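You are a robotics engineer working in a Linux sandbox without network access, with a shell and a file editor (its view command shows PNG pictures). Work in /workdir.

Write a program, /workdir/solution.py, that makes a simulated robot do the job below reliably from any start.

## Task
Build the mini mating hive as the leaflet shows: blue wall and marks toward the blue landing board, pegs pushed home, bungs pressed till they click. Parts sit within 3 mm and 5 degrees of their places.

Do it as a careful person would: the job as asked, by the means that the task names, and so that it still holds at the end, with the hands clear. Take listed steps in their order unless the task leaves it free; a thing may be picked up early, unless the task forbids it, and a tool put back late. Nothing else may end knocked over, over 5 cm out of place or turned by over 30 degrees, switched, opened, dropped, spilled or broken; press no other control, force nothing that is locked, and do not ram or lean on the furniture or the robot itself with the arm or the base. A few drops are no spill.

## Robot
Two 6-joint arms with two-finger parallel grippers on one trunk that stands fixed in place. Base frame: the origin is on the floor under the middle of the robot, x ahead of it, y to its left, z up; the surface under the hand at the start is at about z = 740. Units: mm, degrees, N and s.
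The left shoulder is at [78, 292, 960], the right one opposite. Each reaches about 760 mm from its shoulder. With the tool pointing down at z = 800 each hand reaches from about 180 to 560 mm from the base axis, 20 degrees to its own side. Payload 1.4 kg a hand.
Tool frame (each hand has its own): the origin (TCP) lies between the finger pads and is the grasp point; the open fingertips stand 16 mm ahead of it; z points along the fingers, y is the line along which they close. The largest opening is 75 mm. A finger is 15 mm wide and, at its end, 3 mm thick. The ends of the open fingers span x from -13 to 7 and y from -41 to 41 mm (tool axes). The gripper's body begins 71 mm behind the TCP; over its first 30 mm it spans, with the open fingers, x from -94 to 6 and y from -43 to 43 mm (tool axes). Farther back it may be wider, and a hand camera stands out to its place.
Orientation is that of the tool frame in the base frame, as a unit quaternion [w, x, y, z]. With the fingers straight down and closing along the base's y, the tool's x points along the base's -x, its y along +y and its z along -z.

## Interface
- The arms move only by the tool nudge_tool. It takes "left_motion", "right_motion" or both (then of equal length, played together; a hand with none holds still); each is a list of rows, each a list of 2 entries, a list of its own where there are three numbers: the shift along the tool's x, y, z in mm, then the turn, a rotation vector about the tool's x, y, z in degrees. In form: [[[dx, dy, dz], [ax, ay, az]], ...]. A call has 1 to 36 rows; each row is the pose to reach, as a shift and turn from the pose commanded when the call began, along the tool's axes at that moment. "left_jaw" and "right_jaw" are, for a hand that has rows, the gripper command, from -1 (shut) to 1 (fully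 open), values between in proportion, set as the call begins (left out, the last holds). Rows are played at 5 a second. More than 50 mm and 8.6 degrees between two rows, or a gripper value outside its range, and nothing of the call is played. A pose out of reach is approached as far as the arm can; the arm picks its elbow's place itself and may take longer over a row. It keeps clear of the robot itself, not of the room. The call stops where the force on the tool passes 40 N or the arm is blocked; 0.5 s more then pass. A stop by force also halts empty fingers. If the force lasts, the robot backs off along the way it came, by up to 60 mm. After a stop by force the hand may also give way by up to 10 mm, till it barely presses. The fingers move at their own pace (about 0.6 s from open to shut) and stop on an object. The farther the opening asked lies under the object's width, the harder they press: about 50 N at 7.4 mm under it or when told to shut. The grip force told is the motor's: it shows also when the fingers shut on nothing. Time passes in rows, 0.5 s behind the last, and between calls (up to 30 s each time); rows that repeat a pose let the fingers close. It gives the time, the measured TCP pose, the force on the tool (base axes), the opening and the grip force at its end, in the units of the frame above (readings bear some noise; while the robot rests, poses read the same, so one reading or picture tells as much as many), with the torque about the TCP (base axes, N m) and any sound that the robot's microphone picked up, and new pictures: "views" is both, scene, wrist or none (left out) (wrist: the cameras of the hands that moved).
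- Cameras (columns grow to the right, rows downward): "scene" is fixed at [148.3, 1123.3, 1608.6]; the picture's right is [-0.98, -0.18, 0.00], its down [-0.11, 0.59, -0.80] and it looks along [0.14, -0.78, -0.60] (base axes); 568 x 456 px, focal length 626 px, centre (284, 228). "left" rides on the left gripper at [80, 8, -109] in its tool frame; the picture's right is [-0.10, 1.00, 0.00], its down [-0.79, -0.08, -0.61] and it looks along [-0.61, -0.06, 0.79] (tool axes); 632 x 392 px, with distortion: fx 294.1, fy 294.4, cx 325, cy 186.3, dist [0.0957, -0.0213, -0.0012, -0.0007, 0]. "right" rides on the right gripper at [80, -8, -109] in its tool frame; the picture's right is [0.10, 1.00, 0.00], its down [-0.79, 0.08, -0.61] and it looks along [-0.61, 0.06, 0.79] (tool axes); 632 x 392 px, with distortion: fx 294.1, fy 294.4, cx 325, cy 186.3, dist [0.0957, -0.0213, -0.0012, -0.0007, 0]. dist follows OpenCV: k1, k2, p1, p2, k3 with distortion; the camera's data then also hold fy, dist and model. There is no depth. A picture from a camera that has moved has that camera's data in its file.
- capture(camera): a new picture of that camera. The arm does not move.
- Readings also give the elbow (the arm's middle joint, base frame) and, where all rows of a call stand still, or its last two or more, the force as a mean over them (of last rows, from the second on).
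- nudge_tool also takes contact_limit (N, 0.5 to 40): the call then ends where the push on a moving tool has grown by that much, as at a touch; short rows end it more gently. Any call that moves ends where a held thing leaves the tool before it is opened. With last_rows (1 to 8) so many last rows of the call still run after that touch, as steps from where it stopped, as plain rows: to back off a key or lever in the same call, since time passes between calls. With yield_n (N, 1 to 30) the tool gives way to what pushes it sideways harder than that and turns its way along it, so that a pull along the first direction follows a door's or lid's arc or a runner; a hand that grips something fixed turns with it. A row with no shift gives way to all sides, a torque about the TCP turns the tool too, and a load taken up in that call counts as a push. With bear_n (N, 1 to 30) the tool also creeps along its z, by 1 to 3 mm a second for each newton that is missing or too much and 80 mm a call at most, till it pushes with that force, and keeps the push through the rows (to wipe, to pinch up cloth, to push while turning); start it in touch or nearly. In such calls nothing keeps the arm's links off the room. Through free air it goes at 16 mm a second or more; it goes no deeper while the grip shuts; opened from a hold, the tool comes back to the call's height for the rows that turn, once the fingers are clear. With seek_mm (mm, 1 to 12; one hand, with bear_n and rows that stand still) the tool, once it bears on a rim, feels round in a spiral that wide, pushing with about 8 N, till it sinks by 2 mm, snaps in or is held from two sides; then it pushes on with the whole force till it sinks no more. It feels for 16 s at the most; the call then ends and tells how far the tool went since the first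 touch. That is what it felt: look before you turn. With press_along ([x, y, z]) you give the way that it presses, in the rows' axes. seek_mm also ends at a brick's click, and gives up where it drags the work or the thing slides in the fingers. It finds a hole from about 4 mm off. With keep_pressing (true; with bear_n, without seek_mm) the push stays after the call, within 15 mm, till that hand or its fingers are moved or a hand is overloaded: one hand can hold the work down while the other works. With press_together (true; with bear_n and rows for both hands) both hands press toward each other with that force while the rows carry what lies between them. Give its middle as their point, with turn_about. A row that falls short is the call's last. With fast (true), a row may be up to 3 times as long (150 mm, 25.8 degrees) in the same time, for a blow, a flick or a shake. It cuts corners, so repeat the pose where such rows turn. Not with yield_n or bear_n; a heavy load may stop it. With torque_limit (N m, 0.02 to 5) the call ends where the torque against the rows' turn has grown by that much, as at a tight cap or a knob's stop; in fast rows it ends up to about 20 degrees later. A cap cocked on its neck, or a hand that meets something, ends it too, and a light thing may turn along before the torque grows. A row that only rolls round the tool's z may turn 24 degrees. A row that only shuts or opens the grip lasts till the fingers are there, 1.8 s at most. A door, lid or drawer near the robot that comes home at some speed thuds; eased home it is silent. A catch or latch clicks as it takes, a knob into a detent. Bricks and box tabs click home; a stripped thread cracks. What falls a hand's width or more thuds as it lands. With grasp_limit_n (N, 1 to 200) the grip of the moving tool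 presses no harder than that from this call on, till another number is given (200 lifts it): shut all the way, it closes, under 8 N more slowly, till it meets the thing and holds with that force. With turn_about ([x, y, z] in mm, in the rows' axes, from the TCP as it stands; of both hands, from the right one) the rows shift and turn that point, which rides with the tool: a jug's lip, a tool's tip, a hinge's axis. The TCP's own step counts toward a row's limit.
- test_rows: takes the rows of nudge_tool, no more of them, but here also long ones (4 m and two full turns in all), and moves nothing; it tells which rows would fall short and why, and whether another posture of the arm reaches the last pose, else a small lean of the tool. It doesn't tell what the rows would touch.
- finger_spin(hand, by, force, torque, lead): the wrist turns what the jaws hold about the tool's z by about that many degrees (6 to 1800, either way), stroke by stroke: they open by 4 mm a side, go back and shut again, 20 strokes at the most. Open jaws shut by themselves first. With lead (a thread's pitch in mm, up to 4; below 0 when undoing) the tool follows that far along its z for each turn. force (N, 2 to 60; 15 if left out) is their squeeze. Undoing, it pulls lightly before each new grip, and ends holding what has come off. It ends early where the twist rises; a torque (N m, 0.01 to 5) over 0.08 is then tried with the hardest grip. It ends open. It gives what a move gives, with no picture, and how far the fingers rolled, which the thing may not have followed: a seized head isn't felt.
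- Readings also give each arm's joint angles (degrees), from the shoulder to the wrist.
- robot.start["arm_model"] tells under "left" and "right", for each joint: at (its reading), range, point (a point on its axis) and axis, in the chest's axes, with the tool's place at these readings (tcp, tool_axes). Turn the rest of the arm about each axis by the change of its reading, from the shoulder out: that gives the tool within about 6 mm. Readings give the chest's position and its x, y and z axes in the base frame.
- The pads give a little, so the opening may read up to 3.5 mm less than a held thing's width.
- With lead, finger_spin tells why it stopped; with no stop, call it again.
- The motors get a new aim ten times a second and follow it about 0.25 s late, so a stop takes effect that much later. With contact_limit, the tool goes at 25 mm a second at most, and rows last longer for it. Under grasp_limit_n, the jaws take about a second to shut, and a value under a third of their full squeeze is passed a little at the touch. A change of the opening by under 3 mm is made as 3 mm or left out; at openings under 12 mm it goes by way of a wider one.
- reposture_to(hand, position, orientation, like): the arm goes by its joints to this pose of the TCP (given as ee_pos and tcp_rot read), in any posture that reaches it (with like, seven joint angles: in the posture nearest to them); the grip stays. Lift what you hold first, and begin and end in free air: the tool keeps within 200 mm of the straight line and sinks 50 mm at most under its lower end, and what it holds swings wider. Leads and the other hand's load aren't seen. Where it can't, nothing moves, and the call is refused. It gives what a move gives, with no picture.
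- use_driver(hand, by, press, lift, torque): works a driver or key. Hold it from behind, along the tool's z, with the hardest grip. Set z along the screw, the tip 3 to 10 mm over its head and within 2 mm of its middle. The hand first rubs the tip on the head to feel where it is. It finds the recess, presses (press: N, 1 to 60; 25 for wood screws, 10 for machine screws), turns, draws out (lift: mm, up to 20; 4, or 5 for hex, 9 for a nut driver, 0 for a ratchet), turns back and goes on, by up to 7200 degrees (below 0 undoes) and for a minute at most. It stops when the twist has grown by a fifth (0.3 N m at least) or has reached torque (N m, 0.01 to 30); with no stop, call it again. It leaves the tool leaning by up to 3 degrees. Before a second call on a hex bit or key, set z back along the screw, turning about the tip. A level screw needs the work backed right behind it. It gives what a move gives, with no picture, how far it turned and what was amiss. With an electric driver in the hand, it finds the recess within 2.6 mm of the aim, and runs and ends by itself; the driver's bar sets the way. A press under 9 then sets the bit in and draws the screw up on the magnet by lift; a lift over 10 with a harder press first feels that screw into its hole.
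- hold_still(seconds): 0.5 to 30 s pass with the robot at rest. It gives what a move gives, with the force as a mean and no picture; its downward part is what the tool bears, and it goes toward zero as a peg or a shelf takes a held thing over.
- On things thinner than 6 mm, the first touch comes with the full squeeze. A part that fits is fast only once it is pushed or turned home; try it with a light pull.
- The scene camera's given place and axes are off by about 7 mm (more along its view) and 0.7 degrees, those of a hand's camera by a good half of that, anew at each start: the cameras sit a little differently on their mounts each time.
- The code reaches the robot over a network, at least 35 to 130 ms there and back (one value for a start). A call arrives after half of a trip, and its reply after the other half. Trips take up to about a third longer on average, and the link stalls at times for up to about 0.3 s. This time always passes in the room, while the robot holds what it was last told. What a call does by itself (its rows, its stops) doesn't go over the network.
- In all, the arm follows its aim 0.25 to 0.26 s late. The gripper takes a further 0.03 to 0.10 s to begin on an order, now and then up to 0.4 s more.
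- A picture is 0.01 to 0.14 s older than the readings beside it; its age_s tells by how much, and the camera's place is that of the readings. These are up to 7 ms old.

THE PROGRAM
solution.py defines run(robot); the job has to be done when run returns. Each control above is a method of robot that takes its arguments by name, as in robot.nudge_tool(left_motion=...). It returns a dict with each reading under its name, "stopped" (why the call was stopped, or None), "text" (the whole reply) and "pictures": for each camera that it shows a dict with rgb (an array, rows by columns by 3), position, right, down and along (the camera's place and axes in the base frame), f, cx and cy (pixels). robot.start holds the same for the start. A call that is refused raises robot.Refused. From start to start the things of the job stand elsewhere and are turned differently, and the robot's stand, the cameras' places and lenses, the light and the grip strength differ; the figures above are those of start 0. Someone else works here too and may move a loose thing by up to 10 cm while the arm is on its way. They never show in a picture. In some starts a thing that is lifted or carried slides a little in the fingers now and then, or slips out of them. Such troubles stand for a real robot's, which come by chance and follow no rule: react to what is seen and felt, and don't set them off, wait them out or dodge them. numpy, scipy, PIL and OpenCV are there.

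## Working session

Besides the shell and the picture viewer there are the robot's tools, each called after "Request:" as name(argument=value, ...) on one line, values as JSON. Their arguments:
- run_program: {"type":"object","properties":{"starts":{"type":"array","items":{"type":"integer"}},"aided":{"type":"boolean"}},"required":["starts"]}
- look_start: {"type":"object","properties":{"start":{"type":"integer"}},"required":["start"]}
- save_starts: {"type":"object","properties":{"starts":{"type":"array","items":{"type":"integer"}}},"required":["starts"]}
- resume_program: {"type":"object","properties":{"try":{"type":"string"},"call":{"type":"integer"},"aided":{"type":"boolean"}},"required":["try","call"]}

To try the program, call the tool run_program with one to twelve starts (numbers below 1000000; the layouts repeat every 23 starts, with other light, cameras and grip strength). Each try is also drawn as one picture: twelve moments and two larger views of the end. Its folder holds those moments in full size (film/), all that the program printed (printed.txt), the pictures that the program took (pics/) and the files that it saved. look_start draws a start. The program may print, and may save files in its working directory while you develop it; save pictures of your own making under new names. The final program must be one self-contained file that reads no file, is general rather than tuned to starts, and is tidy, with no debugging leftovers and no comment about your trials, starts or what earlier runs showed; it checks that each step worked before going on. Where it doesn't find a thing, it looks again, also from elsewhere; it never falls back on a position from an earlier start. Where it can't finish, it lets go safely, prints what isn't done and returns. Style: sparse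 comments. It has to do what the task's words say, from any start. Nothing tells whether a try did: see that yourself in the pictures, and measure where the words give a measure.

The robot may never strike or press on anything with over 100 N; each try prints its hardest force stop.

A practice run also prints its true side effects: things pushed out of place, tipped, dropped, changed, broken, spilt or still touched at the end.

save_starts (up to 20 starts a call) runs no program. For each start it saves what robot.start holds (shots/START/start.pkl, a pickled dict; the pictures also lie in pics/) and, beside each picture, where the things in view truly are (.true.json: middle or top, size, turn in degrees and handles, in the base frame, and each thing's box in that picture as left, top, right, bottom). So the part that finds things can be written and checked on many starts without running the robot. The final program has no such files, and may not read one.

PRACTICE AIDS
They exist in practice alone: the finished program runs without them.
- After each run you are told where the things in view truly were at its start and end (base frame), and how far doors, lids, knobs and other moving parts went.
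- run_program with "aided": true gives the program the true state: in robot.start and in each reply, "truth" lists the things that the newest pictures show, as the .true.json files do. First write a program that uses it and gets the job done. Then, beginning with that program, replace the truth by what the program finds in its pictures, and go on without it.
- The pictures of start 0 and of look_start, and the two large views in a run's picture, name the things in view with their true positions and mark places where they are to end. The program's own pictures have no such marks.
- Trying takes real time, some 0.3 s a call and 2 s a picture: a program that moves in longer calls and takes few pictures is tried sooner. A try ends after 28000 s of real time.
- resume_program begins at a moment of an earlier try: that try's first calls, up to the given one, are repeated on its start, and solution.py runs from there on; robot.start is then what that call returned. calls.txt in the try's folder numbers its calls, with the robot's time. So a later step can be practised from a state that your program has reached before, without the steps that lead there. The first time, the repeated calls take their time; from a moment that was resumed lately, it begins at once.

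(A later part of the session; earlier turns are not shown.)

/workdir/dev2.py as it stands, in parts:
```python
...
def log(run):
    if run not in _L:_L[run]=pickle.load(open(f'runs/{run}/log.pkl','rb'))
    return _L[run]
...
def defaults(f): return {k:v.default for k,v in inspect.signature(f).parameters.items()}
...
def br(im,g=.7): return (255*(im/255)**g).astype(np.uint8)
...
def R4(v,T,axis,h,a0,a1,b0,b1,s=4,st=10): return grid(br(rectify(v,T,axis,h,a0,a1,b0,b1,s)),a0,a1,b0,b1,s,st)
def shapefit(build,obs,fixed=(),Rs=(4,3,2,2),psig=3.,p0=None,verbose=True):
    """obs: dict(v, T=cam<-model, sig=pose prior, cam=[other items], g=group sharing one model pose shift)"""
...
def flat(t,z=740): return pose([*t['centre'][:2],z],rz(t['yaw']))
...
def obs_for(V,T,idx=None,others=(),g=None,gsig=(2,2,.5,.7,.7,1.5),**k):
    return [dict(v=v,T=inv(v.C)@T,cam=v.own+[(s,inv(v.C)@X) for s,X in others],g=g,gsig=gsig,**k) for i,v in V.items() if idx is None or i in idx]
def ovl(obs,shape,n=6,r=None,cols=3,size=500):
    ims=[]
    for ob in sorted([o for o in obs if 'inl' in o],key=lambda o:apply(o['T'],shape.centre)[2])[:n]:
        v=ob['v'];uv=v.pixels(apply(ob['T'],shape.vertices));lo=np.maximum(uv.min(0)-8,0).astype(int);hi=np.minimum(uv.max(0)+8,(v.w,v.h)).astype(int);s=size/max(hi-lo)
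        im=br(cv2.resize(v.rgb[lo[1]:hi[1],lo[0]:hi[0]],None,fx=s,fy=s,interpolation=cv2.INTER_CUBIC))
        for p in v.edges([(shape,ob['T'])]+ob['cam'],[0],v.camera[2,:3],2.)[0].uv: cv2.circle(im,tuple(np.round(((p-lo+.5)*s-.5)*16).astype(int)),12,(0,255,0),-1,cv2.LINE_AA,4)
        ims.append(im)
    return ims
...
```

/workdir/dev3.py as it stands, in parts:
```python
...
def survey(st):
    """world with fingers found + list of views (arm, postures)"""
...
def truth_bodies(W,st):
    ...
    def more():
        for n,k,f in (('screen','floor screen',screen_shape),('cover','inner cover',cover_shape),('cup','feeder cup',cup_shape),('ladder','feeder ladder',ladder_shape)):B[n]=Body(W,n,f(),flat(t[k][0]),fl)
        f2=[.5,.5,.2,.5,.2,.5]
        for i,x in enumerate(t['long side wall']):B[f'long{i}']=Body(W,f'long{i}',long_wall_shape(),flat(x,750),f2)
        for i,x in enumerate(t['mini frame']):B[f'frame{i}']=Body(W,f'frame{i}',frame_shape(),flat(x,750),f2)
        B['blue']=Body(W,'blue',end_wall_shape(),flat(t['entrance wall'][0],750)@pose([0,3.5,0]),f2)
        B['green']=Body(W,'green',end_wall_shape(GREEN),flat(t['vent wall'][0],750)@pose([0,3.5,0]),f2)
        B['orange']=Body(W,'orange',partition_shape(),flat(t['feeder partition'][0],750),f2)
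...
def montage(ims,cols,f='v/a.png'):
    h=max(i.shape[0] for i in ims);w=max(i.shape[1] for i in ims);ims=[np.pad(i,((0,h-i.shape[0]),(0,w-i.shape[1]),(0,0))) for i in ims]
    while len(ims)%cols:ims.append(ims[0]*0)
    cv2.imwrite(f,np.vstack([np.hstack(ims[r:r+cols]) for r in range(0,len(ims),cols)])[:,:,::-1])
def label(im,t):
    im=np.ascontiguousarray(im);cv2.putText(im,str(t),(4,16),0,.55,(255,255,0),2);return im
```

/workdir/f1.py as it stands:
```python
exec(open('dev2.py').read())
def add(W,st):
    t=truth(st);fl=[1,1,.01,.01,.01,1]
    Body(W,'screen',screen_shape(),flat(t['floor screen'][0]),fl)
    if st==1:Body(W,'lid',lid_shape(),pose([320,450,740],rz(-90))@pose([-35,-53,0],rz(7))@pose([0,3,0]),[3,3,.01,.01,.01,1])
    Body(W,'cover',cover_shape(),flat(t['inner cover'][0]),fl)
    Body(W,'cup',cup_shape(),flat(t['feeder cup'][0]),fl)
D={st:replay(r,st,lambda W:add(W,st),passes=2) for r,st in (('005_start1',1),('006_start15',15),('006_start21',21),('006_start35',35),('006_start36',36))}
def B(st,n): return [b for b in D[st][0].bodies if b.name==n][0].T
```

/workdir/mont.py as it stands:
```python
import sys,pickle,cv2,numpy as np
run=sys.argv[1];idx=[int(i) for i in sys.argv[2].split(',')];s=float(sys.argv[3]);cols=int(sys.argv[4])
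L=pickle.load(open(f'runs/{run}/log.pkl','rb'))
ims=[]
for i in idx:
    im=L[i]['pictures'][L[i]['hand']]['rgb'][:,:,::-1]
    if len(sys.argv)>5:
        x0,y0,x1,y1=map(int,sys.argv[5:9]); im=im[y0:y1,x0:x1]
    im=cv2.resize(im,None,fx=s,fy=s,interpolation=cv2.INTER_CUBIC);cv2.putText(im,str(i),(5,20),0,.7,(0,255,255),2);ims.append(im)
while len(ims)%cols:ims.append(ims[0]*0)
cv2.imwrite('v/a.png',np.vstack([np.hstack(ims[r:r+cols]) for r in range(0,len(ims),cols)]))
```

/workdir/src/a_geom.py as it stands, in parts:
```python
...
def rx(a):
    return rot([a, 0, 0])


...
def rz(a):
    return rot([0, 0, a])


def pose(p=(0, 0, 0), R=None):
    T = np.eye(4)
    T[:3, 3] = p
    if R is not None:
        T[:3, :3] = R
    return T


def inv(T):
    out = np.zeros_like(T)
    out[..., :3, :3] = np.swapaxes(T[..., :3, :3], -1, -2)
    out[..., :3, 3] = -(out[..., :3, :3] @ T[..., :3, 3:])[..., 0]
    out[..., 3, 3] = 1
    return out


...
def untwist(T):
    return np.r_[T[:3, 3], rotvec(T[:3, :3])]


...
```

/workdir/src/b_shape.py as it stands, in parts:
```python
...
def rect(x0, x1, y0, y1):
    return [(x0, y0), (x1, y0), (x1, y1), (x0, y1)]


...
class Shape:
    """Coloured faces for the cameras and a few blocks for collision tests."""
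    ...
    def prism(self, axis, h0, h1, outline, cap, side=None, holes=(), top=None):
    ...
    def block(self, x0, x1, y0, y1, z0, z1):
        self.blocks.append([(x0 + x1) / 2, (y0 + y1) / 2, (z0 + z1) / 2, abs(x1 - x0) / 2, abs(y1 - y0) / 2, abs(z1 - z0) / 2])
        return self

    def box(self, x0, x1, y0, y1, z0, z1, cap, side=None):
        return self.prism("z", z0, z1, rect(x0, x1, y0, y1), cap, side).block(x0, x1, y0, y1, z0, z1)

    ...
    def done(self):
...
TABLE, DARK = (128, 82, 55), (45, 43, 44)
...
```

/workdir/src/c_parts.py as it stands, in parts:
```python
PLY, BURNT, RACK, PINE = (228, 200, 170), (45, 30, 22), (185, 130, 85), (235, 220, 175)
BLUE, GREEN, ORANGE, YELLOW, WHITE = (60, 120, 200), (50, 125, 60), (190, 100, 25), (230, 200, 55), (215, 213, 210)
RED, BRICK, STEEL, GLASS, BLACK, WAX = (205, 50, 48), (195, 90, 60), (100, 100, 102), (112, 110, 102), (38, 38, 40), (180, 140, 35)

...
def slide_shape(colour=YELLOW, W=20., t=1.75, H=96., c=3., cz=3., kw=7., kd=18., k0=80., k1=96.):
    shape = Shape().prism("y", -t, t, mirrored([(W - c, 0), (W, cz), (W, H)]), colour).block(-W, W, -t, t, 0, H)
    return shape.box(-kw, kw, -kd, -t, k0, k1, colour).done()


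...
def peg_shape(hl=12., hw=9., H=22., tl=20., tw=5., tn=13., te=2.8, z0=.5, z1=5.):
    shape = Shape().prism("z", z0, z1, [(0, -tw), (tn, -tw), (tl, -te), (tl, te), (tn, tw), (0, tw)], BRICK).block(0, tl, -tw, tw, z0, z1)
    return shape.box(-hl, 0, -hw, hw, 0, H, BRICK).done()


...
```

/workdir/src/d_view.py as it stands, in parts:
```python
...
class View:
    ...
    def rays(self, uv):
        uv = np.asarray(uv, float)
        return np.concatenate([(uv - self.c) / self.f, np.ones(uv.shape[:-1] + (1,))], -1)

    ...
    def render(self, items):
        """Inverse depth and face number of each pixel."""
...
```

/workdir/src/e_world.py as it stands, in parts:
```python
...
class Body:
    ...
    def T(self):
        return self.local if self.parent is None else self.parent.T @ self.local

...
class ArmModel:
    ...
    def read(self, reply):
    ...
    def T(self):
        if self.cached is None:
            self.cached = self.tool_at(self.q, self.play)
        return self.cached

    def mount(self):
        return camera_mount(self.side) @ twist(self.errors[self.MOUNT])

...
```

```bash
cd /workdir; cat > /tmp/a.py <<'E'
exec(open('dev3.py').read())
def crop(run,i,x0,y0,w,h,s):
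    o=log(run)[i];im=o['pictures'][o['hand']]['rgb'][y0:y0+h,x0:x0+w];return label(br(cv2.resize(im,None,fx=s,fy=s,interpolation=cv2.INTER_CUBIC)),f'{run[-2:]} {i}')
montage([crop('005_start1',4,0,170,200,110,3.5),crop('005_start1',7,240,30,200,210,2.4),crop('005_start1',8,240,40,200,170,3),crop('005_start1',9,240,30,200,180,3)],2)
E
rm -f v/a.png; python3 /tmp/a.py; cp v/a.png v/b.png; python3 mont.py 006_start15 127,128,129,130 1.1 2
```

```text
(no output)
```

View /workdir/v/b.png

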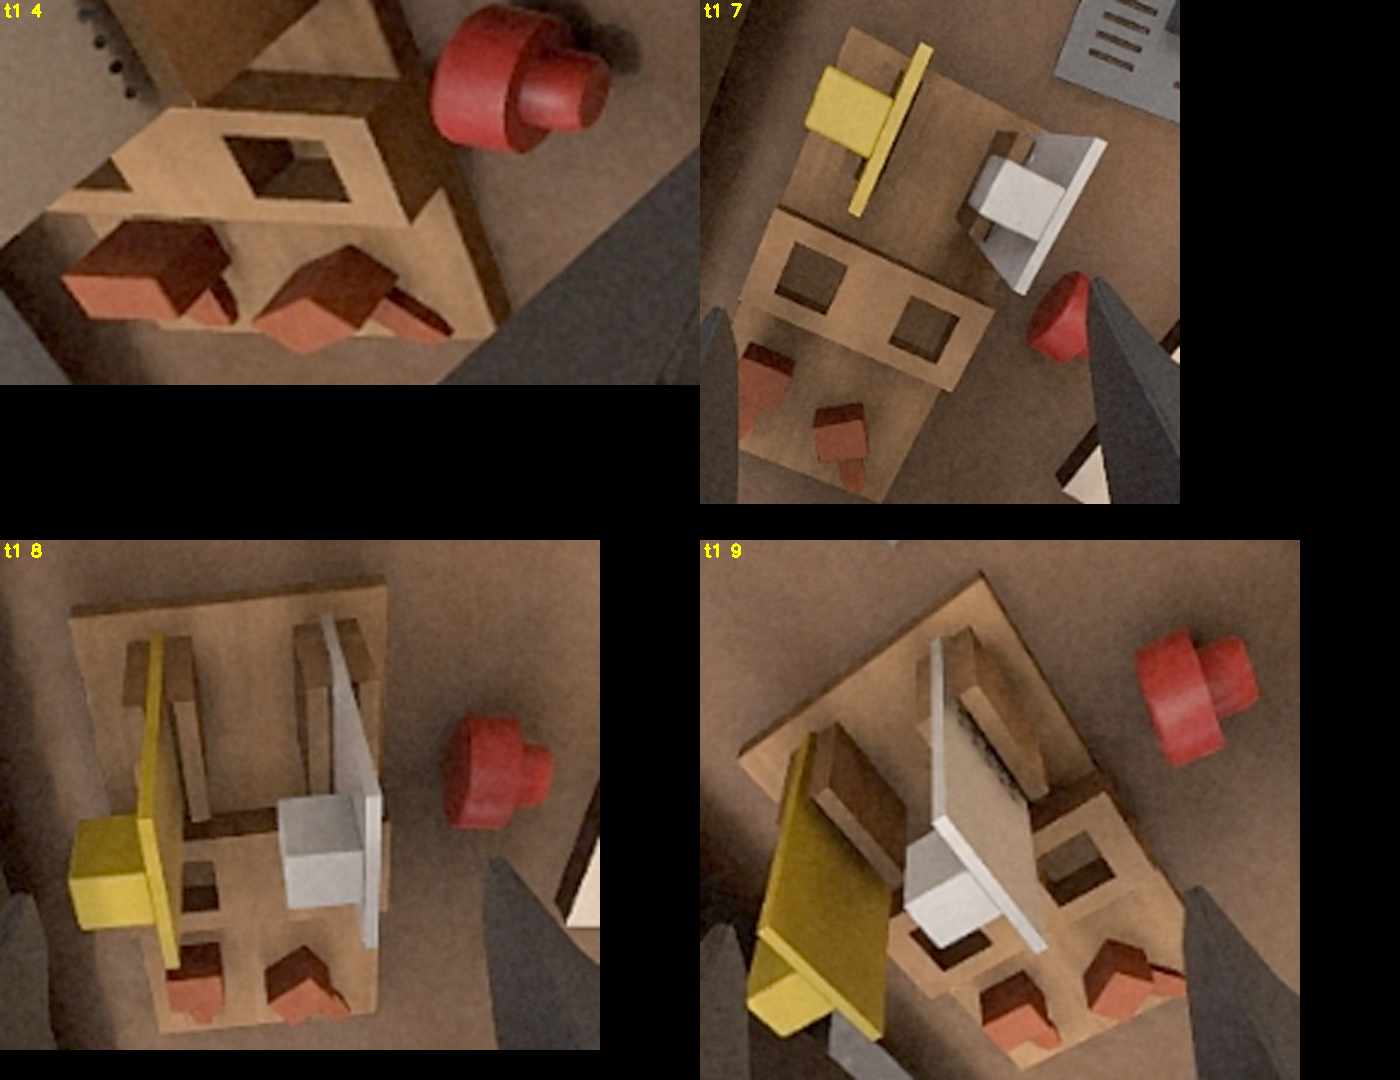

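View /workdir/v/a.png

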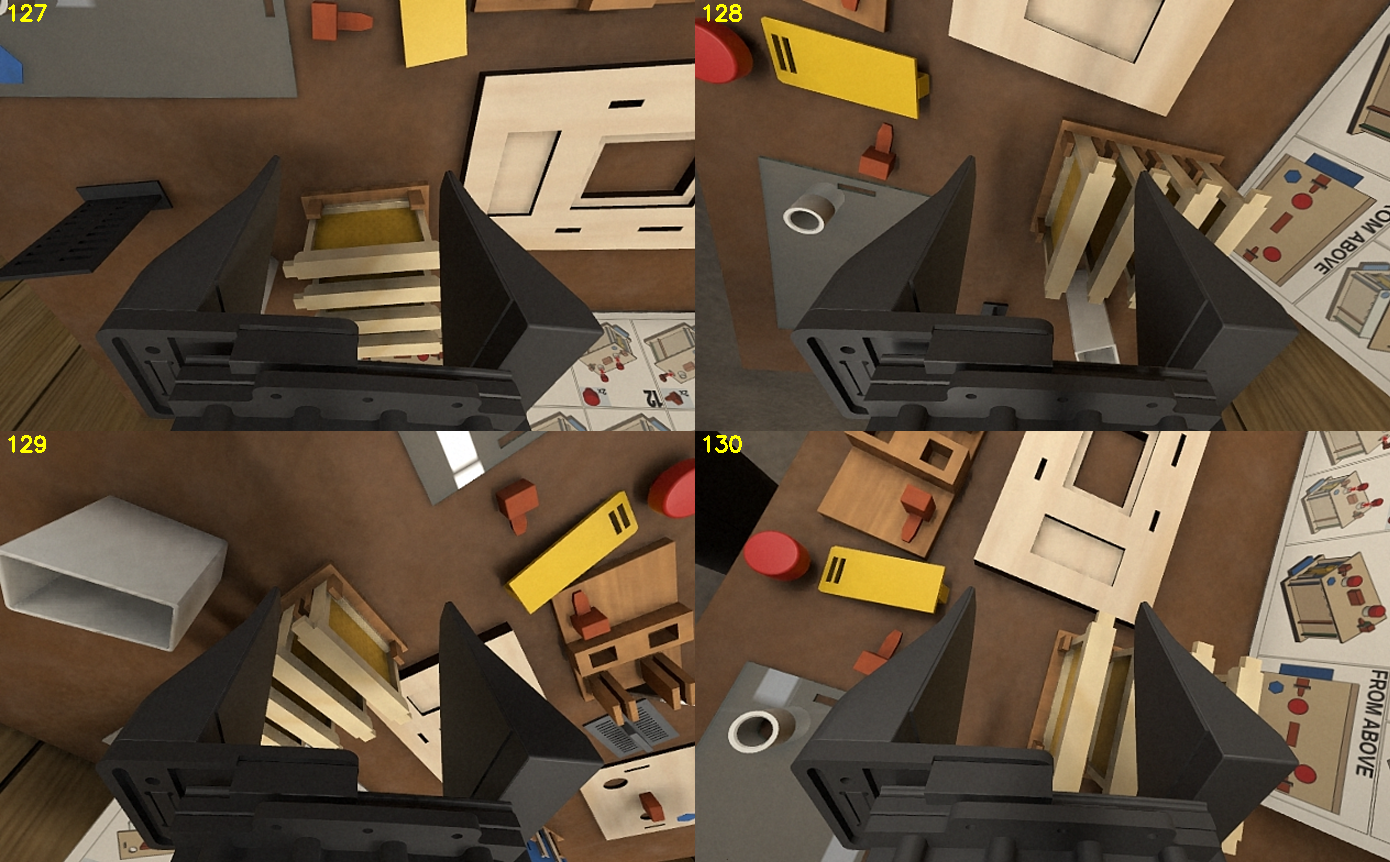

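```bash
cd /workdir; cat > /tmp/a.py <<'E'
exec(open('dev3.py').read())
cal=pickle.load(open('cal.pkl','rb'));names={v:k for k,v in globals().items() if k.isupper() and isinstance(v,tuple) and len(v)==3}
S={};tabs=[]
for st in range(23):
    if st in(18,20):continue
    W,V=survey(st);B,more=truth_bodies(W,st);more();Cs,Ts,er=cal[st]
    items=[(B[k].shape,Ts[k]) for k in B]
    for t,c in ((json.load(open(f'shots/{st}/pics/000_scene.true.json'))['things'],0),):
        for x in t:
            if 'slide' in x['name'] and x['tilt']<2:items.append((slide_shape(YELLOW if 'entr' in x['name'] else (214,213,210)),flat(x,750)@pose([0,8,0])))
    for a,e in zip(W.arms,er):
        a.errors=e;px={};tab=[]
        for v,C in zip(V,Cs):
            if v.arm is not a:continue
            it=[(s,inv(C)@T) for s,T in items]+[(a.shape,inv(a.mount()))];d,f=v.render(it);col=np.vstack([s.colours for s,_ in it]+[TABLE]).astype(int);cid=(col@[65536,256,1])[f].astype(np.float32)
            inner=cv2.erode(cid,np.ones((3,3)))==cv2.dilate(cid,np.ones((3,3)));inner[300:]=False
            r=v.rays(np.stack(np.meshgrid(np.arange(v.w),np.arange(v.h)),-1))@C[:3,:3].T;P=C[:3,3]+r*((740-C[2,3])/np.minimum(r[...,2:],-1e-3));on=(P[...,0]>200)&(P[...,0]<600)&(abs(P[...,1])<500)
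            inner&=(f>=0)|on;rgb=cv2.GaussianBlur(v.rgb,(0,0),.7)
            for c in np.unique(cid[inner]):
                c=int(c);x=rgb[inner&(cid==c)];px.setdefault(names.get((c>>16,c>>8&255,c&255),'wslide'),[]).append(x[::3])
        tab=np.median(np.vstack(px['TABLE']),0);tabs.append(tab)
        for k,x in px.items():
            l=np.log((np.vstack(x)+6.)/(tab+6));S.setdefault(k,[]).append(np.c_[l[:,0]-l[:,1],l[:,2]-l[:,1],l[:,1]][np.random.randint(len(l),size=400)])
tabs=np.array(tabs);print(tabs.mean(0),tabs.std(0),tabs.min(0),tabs.max(0));l=np.log(tabs+6);print((l[:,0]-l[:,1]).std(),(l[:,2]-l[:,1]).std())
im=np.full((700,1400,3),255,np.uint8)
for k,x in S.items():
    x=np.vstack(x);p=np.percentile(x,[10,50,90],axis=0);print(f'{k:8}',p[:,0],p[:,1],p[:,2])
    c=globals().get(k,(255,0,255))
    for u,w,b in x[::12]:
        cv2.circle(im,(int(350+u*300),int(300-w*300)),1,c,-1);cv2.circle(im,(int(1050+u*300),int(350-b*200)),1,c,-1)
im[(im==255).all(2)]=(0,90,90)
montage([im],1)
E
rm -f v/a.png; python3 /tmp/a.py
```

```text
[118.26  82.12  56.88] [13.15  9.68  7.42] [88. 59. 40.] [153. 107.  76.]
0.03023582845816005 0.027082339832992228
BLACK    [-0.29 -0.22 -0.1 ] [0.1  0.24 0.31] [-1.21 -0.88 -0.28]
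BURNT    [-0.17  0.06  0.28] [-0.39 -0.08  0.14] [-1.56 -0.88 -0.08]
DARK     [-0.27 -0.21 -0.12] [0.07 0.21 0.3 ] [-0.95 -0.64 -0.4 ]
GREEN    [-0.97 -0.82  0.07] [-0.48 -0.3  -0.19] [-0.94 -0.36  0.  ]
BLUE     [-0.82 -0.74 -0.53] [0.32 0.7  0.77] [-0.27  0.25  0.5 ]
STEEL    [-0.32 -0.29 -0.21] [0.23 0.29 0.32] [-0.28  0.18  0.42]
GLASS    [-0.29 -0.26 -0.23] [0.19 0.23 0.26] [0.11 0.26 0.42]
TABLE    [-0.2  -0.    0.04] [-0.1   0.    0.15] [-0.32  0.    0.79]
WAX      [-0.05 -0.02  0.06] [-0.85 -0.72 -0.4 ] [-0.74  0.02  0.33]
ORANGE   [0.06 0.32 0.38] [-0.89 -0.7  -0.18] [-0.99 -0.46 -0.08]
WHITE    [-0.29 -0.26 -0.19] [0.15 0.24 0.27] [-0.02  0.58  0.84]
PLY      [-0.33 -0.22 -0.16] [0.12 0.16 0.23] [0.24 0.89 1.  ]
PINE     [-0.3  -0.19 -0.09] [-0.04  0.06  0.13] [0.07 0.65 0.98]
YELLOW   [-0.19  0.01  0.13] [-1.37 -0.77 -0.18] [-0.62  0.04  0.86]
wslide   [-0.31 -0.19  0.06] [-0.12  0.19  0.3 ] [-0.38  0.35  1.01]
```

View /workdir/v/a.png

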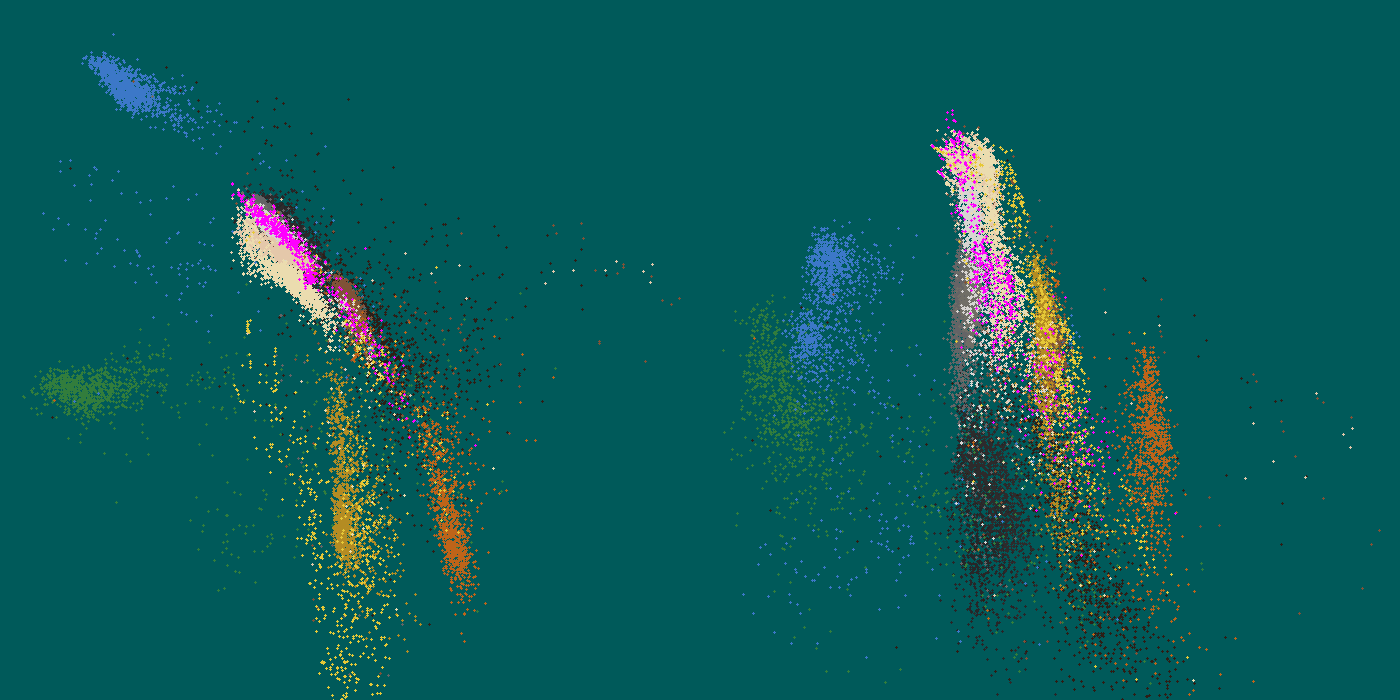

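```bash
cd /workdir; cat > /tmp/a.py <<'E'
exec(open('f1.py').read())
exec(open('dev3.py').read().split('\n',1)[1])
W,V=D[1];T=pose([226+8.25,108.6,740],rz(-89))
ims=[]
for i,h in ((7,10),(8,10),(7,30),(10,10),(8,45),(4,30)):
    v=V[i];ims.append(label(R4(v,inv(v.C)@T,'z',h,-50,140,-60,60,3.5),(i,h)))
montage(ims,2)
E
rm -f v/a.png; python3 /tmp/a.py
```

```text
(no output)
```

View /workdir/v/a.png

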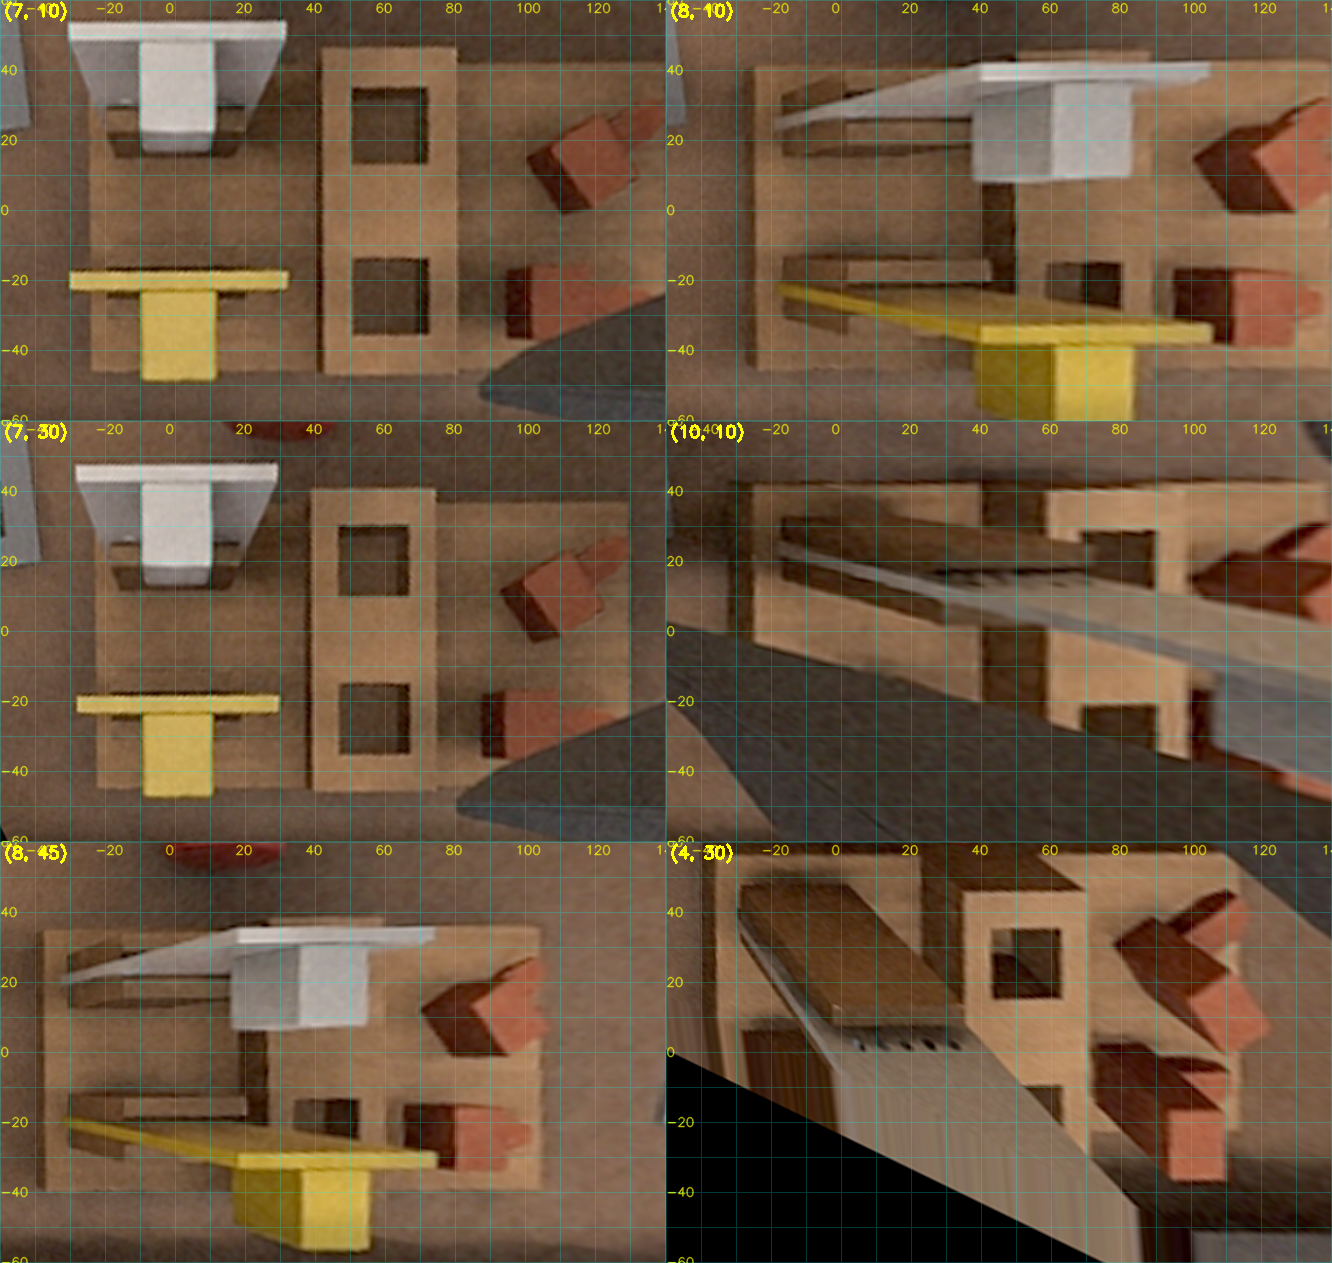

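```bash
cd /workdir; cat >> src/c_parts.py <<'E'


def small_rack_shape(x0=-23., x1=140., W=44., t=10., hy=23., g0=2.2, g1=8., hl=16., hh=45., b0=41., b1=77., bh=34., sx=59., sy=22., sw=10.):
    shape = Shape().box(x0, x1, -W, W, 0, t, RACK).block(b0, b1, -W, W, t, bh)
    for y, s in itertools.product((hy, -hy), (1, -1)):
        shape.box(-hl, hl, y + s * g0, y + s * g1, t, hh, RACK)
    return shape.prism("z", t, bh, rect(b0, b1, -W, W), RACK, holes=[rect(sx - sw, sx + sw, y - sw, y + sw) for y in (sy, -sy)]).done()


def rack_shape(L=85., y0=-14., y1=146., t=10., pitch=33., x0=38., x1=52., g0=3., g1=8., H=40., count=5):
    shape = Shape().box(-L, L, y0, y1, 0, t, RACK)
    for k, sx, sy in itertools.product(range(int(count)), (1, -1), (1, -1)):
        shape.box(sx * x0, sx * x1, k * pitch + sy * g0, k * pitch + sy * g1, t, H, RACK)
    return shape.done()


def leaflet_shape():
    return Shape().prism("y", 0, 3, rect(-210, 210, 0, 297), PRINT).block(-210, 210, 0, 60, 0, 297).done()
E
sed -i 's/^RED, BRICK, STEEL/PRINT = (205, 200, 195)\nRED, BRICK, STEEL/' src/c_parts.py
cat > /tmp/a.py <<'E'
exec(open('f1.py').read())
exec(open('dev3.py').read().split('\n',1)[1])
W,V=D[1];T=pose([226+8.25,108.6,740],rz(-89))@pose([0,-2,0]);idx=[3,4,5,6,7,8,9,10,11]
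Ty=T@pose([0,-21,10]);Tw=T@pose([0,26,10],rx(-.5))
oy=obs_for(V,Ty,idx,[(small_rack_shape(),T)],g=1,gsig=(2,3,.1,2,1,2));ow=obs_for(V,Tw,idx,[(small_rack_shape(),T)],g=2,gsig=(2,3,.1,2,1,2))
p=shapefit(slide_shape,oy,Rs=(6,4,3,2,2));pw=shapefit(lambda **k:slide_shape(WHITE,**k),ow,p0={k:v for k,v in defaults(slide_shape).items() if k!='colour'},Rs=(6,4,3,2,2))
def world(ob,v): return v.C@ob['T']
Ty=oy[4]['v'].C@oy[4]['T'];Tw=ow[4]['v'].C@ow[4]['T'];print(untwist(inv(T)@Ty),untwist(inv(T)@Tw))
P1=T@pose([109,-26,10]);P2=T@pose([114,15,10],rz(32))
oth=[(slide_shape(**p),Ty),(slide_shape(WHITE,**pw),Tw)]
o=obs_for(V,T,idx,oth+[(peg_shape(),P1),(peg_shape(),P2)],g=1);pr=shapefit(small_rack_shape,o,Rs=(6,4,3,2,2))
op=obs_for(V,P1,idx,oth+[(small_rack_shape(**pr),T)],g=1,gsig=(3,3,.1,.1,.1,5))+obs_for(V,P2,idx,oth+[(small_rack_shape(**pr),T)],g=2,gsig=(3,3,.1,.1,.1,5))
pp=shapefit(peg_shape,op,Rs=(6,4,3,2,2))
montage(ovl(oy,slide_shape(**p),3,size=330)+ovl(o,small_rack_shape(**pr),3,size=450)+ovl(op,peg_shape(**pp),6,size=300),3)
E
rm -f v/a.png; python3 /tmp/a.py
```

```text
W=19.95(±0.2) t=1.53 H=96.09(±0.8) c=2.86(±2.9) cz=3.14(±2.8) kw=6.71 kd=18.24(±0.2) k0=79.39(±1.8) k1=95.68(±0.8)
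inl [0.83 0.85 0.9  0.96 1.  ] 4
W=20.66(±0.2) t=-0.01 H=96.26(±0.5) c=2.97(±3.0) cz=2.97(±3.0) kw=6.87 kd=19.78 k0=73.25(±0.6) k1=95.86(±0.5)
inl [0.49 0.61 0.75 0.84 0.87] 6
[  0.08 -20.12  10.01   0.86  -0.08   0.23] [-0.92 26.7   9.97  0.42  0.32  0.64]
x0=-24.22(±0.3) x1=139.78(±0.6) W=43.53 t=9.93(±0.3) hy=23.05 g0=0.75 g1=6.01 hl=17.12(±0.3) hh=48.17(±0.5) b0=39.77(±0.3) b1=76.57(±0.9) bh=27.74(±0.6) sx=57.83(±0.5) sy=22.48(±0.2) sw=10.46(±0.2)
inl [0.5  0.53 0.64 0.73 0.9 ] 6
hl=15.23(±0.3) hw=9.84(±0.2) H=19.85(±0.3) tl=22.09(±0.9) tw=4.98(±0.4) tn=13.47(±2.7) te=3.91(±0.6) z0=-0.11(±0.7) z1=4.85(±0.6)
inl [0.79 0.8  0.84 0.93 0.94] 9
```

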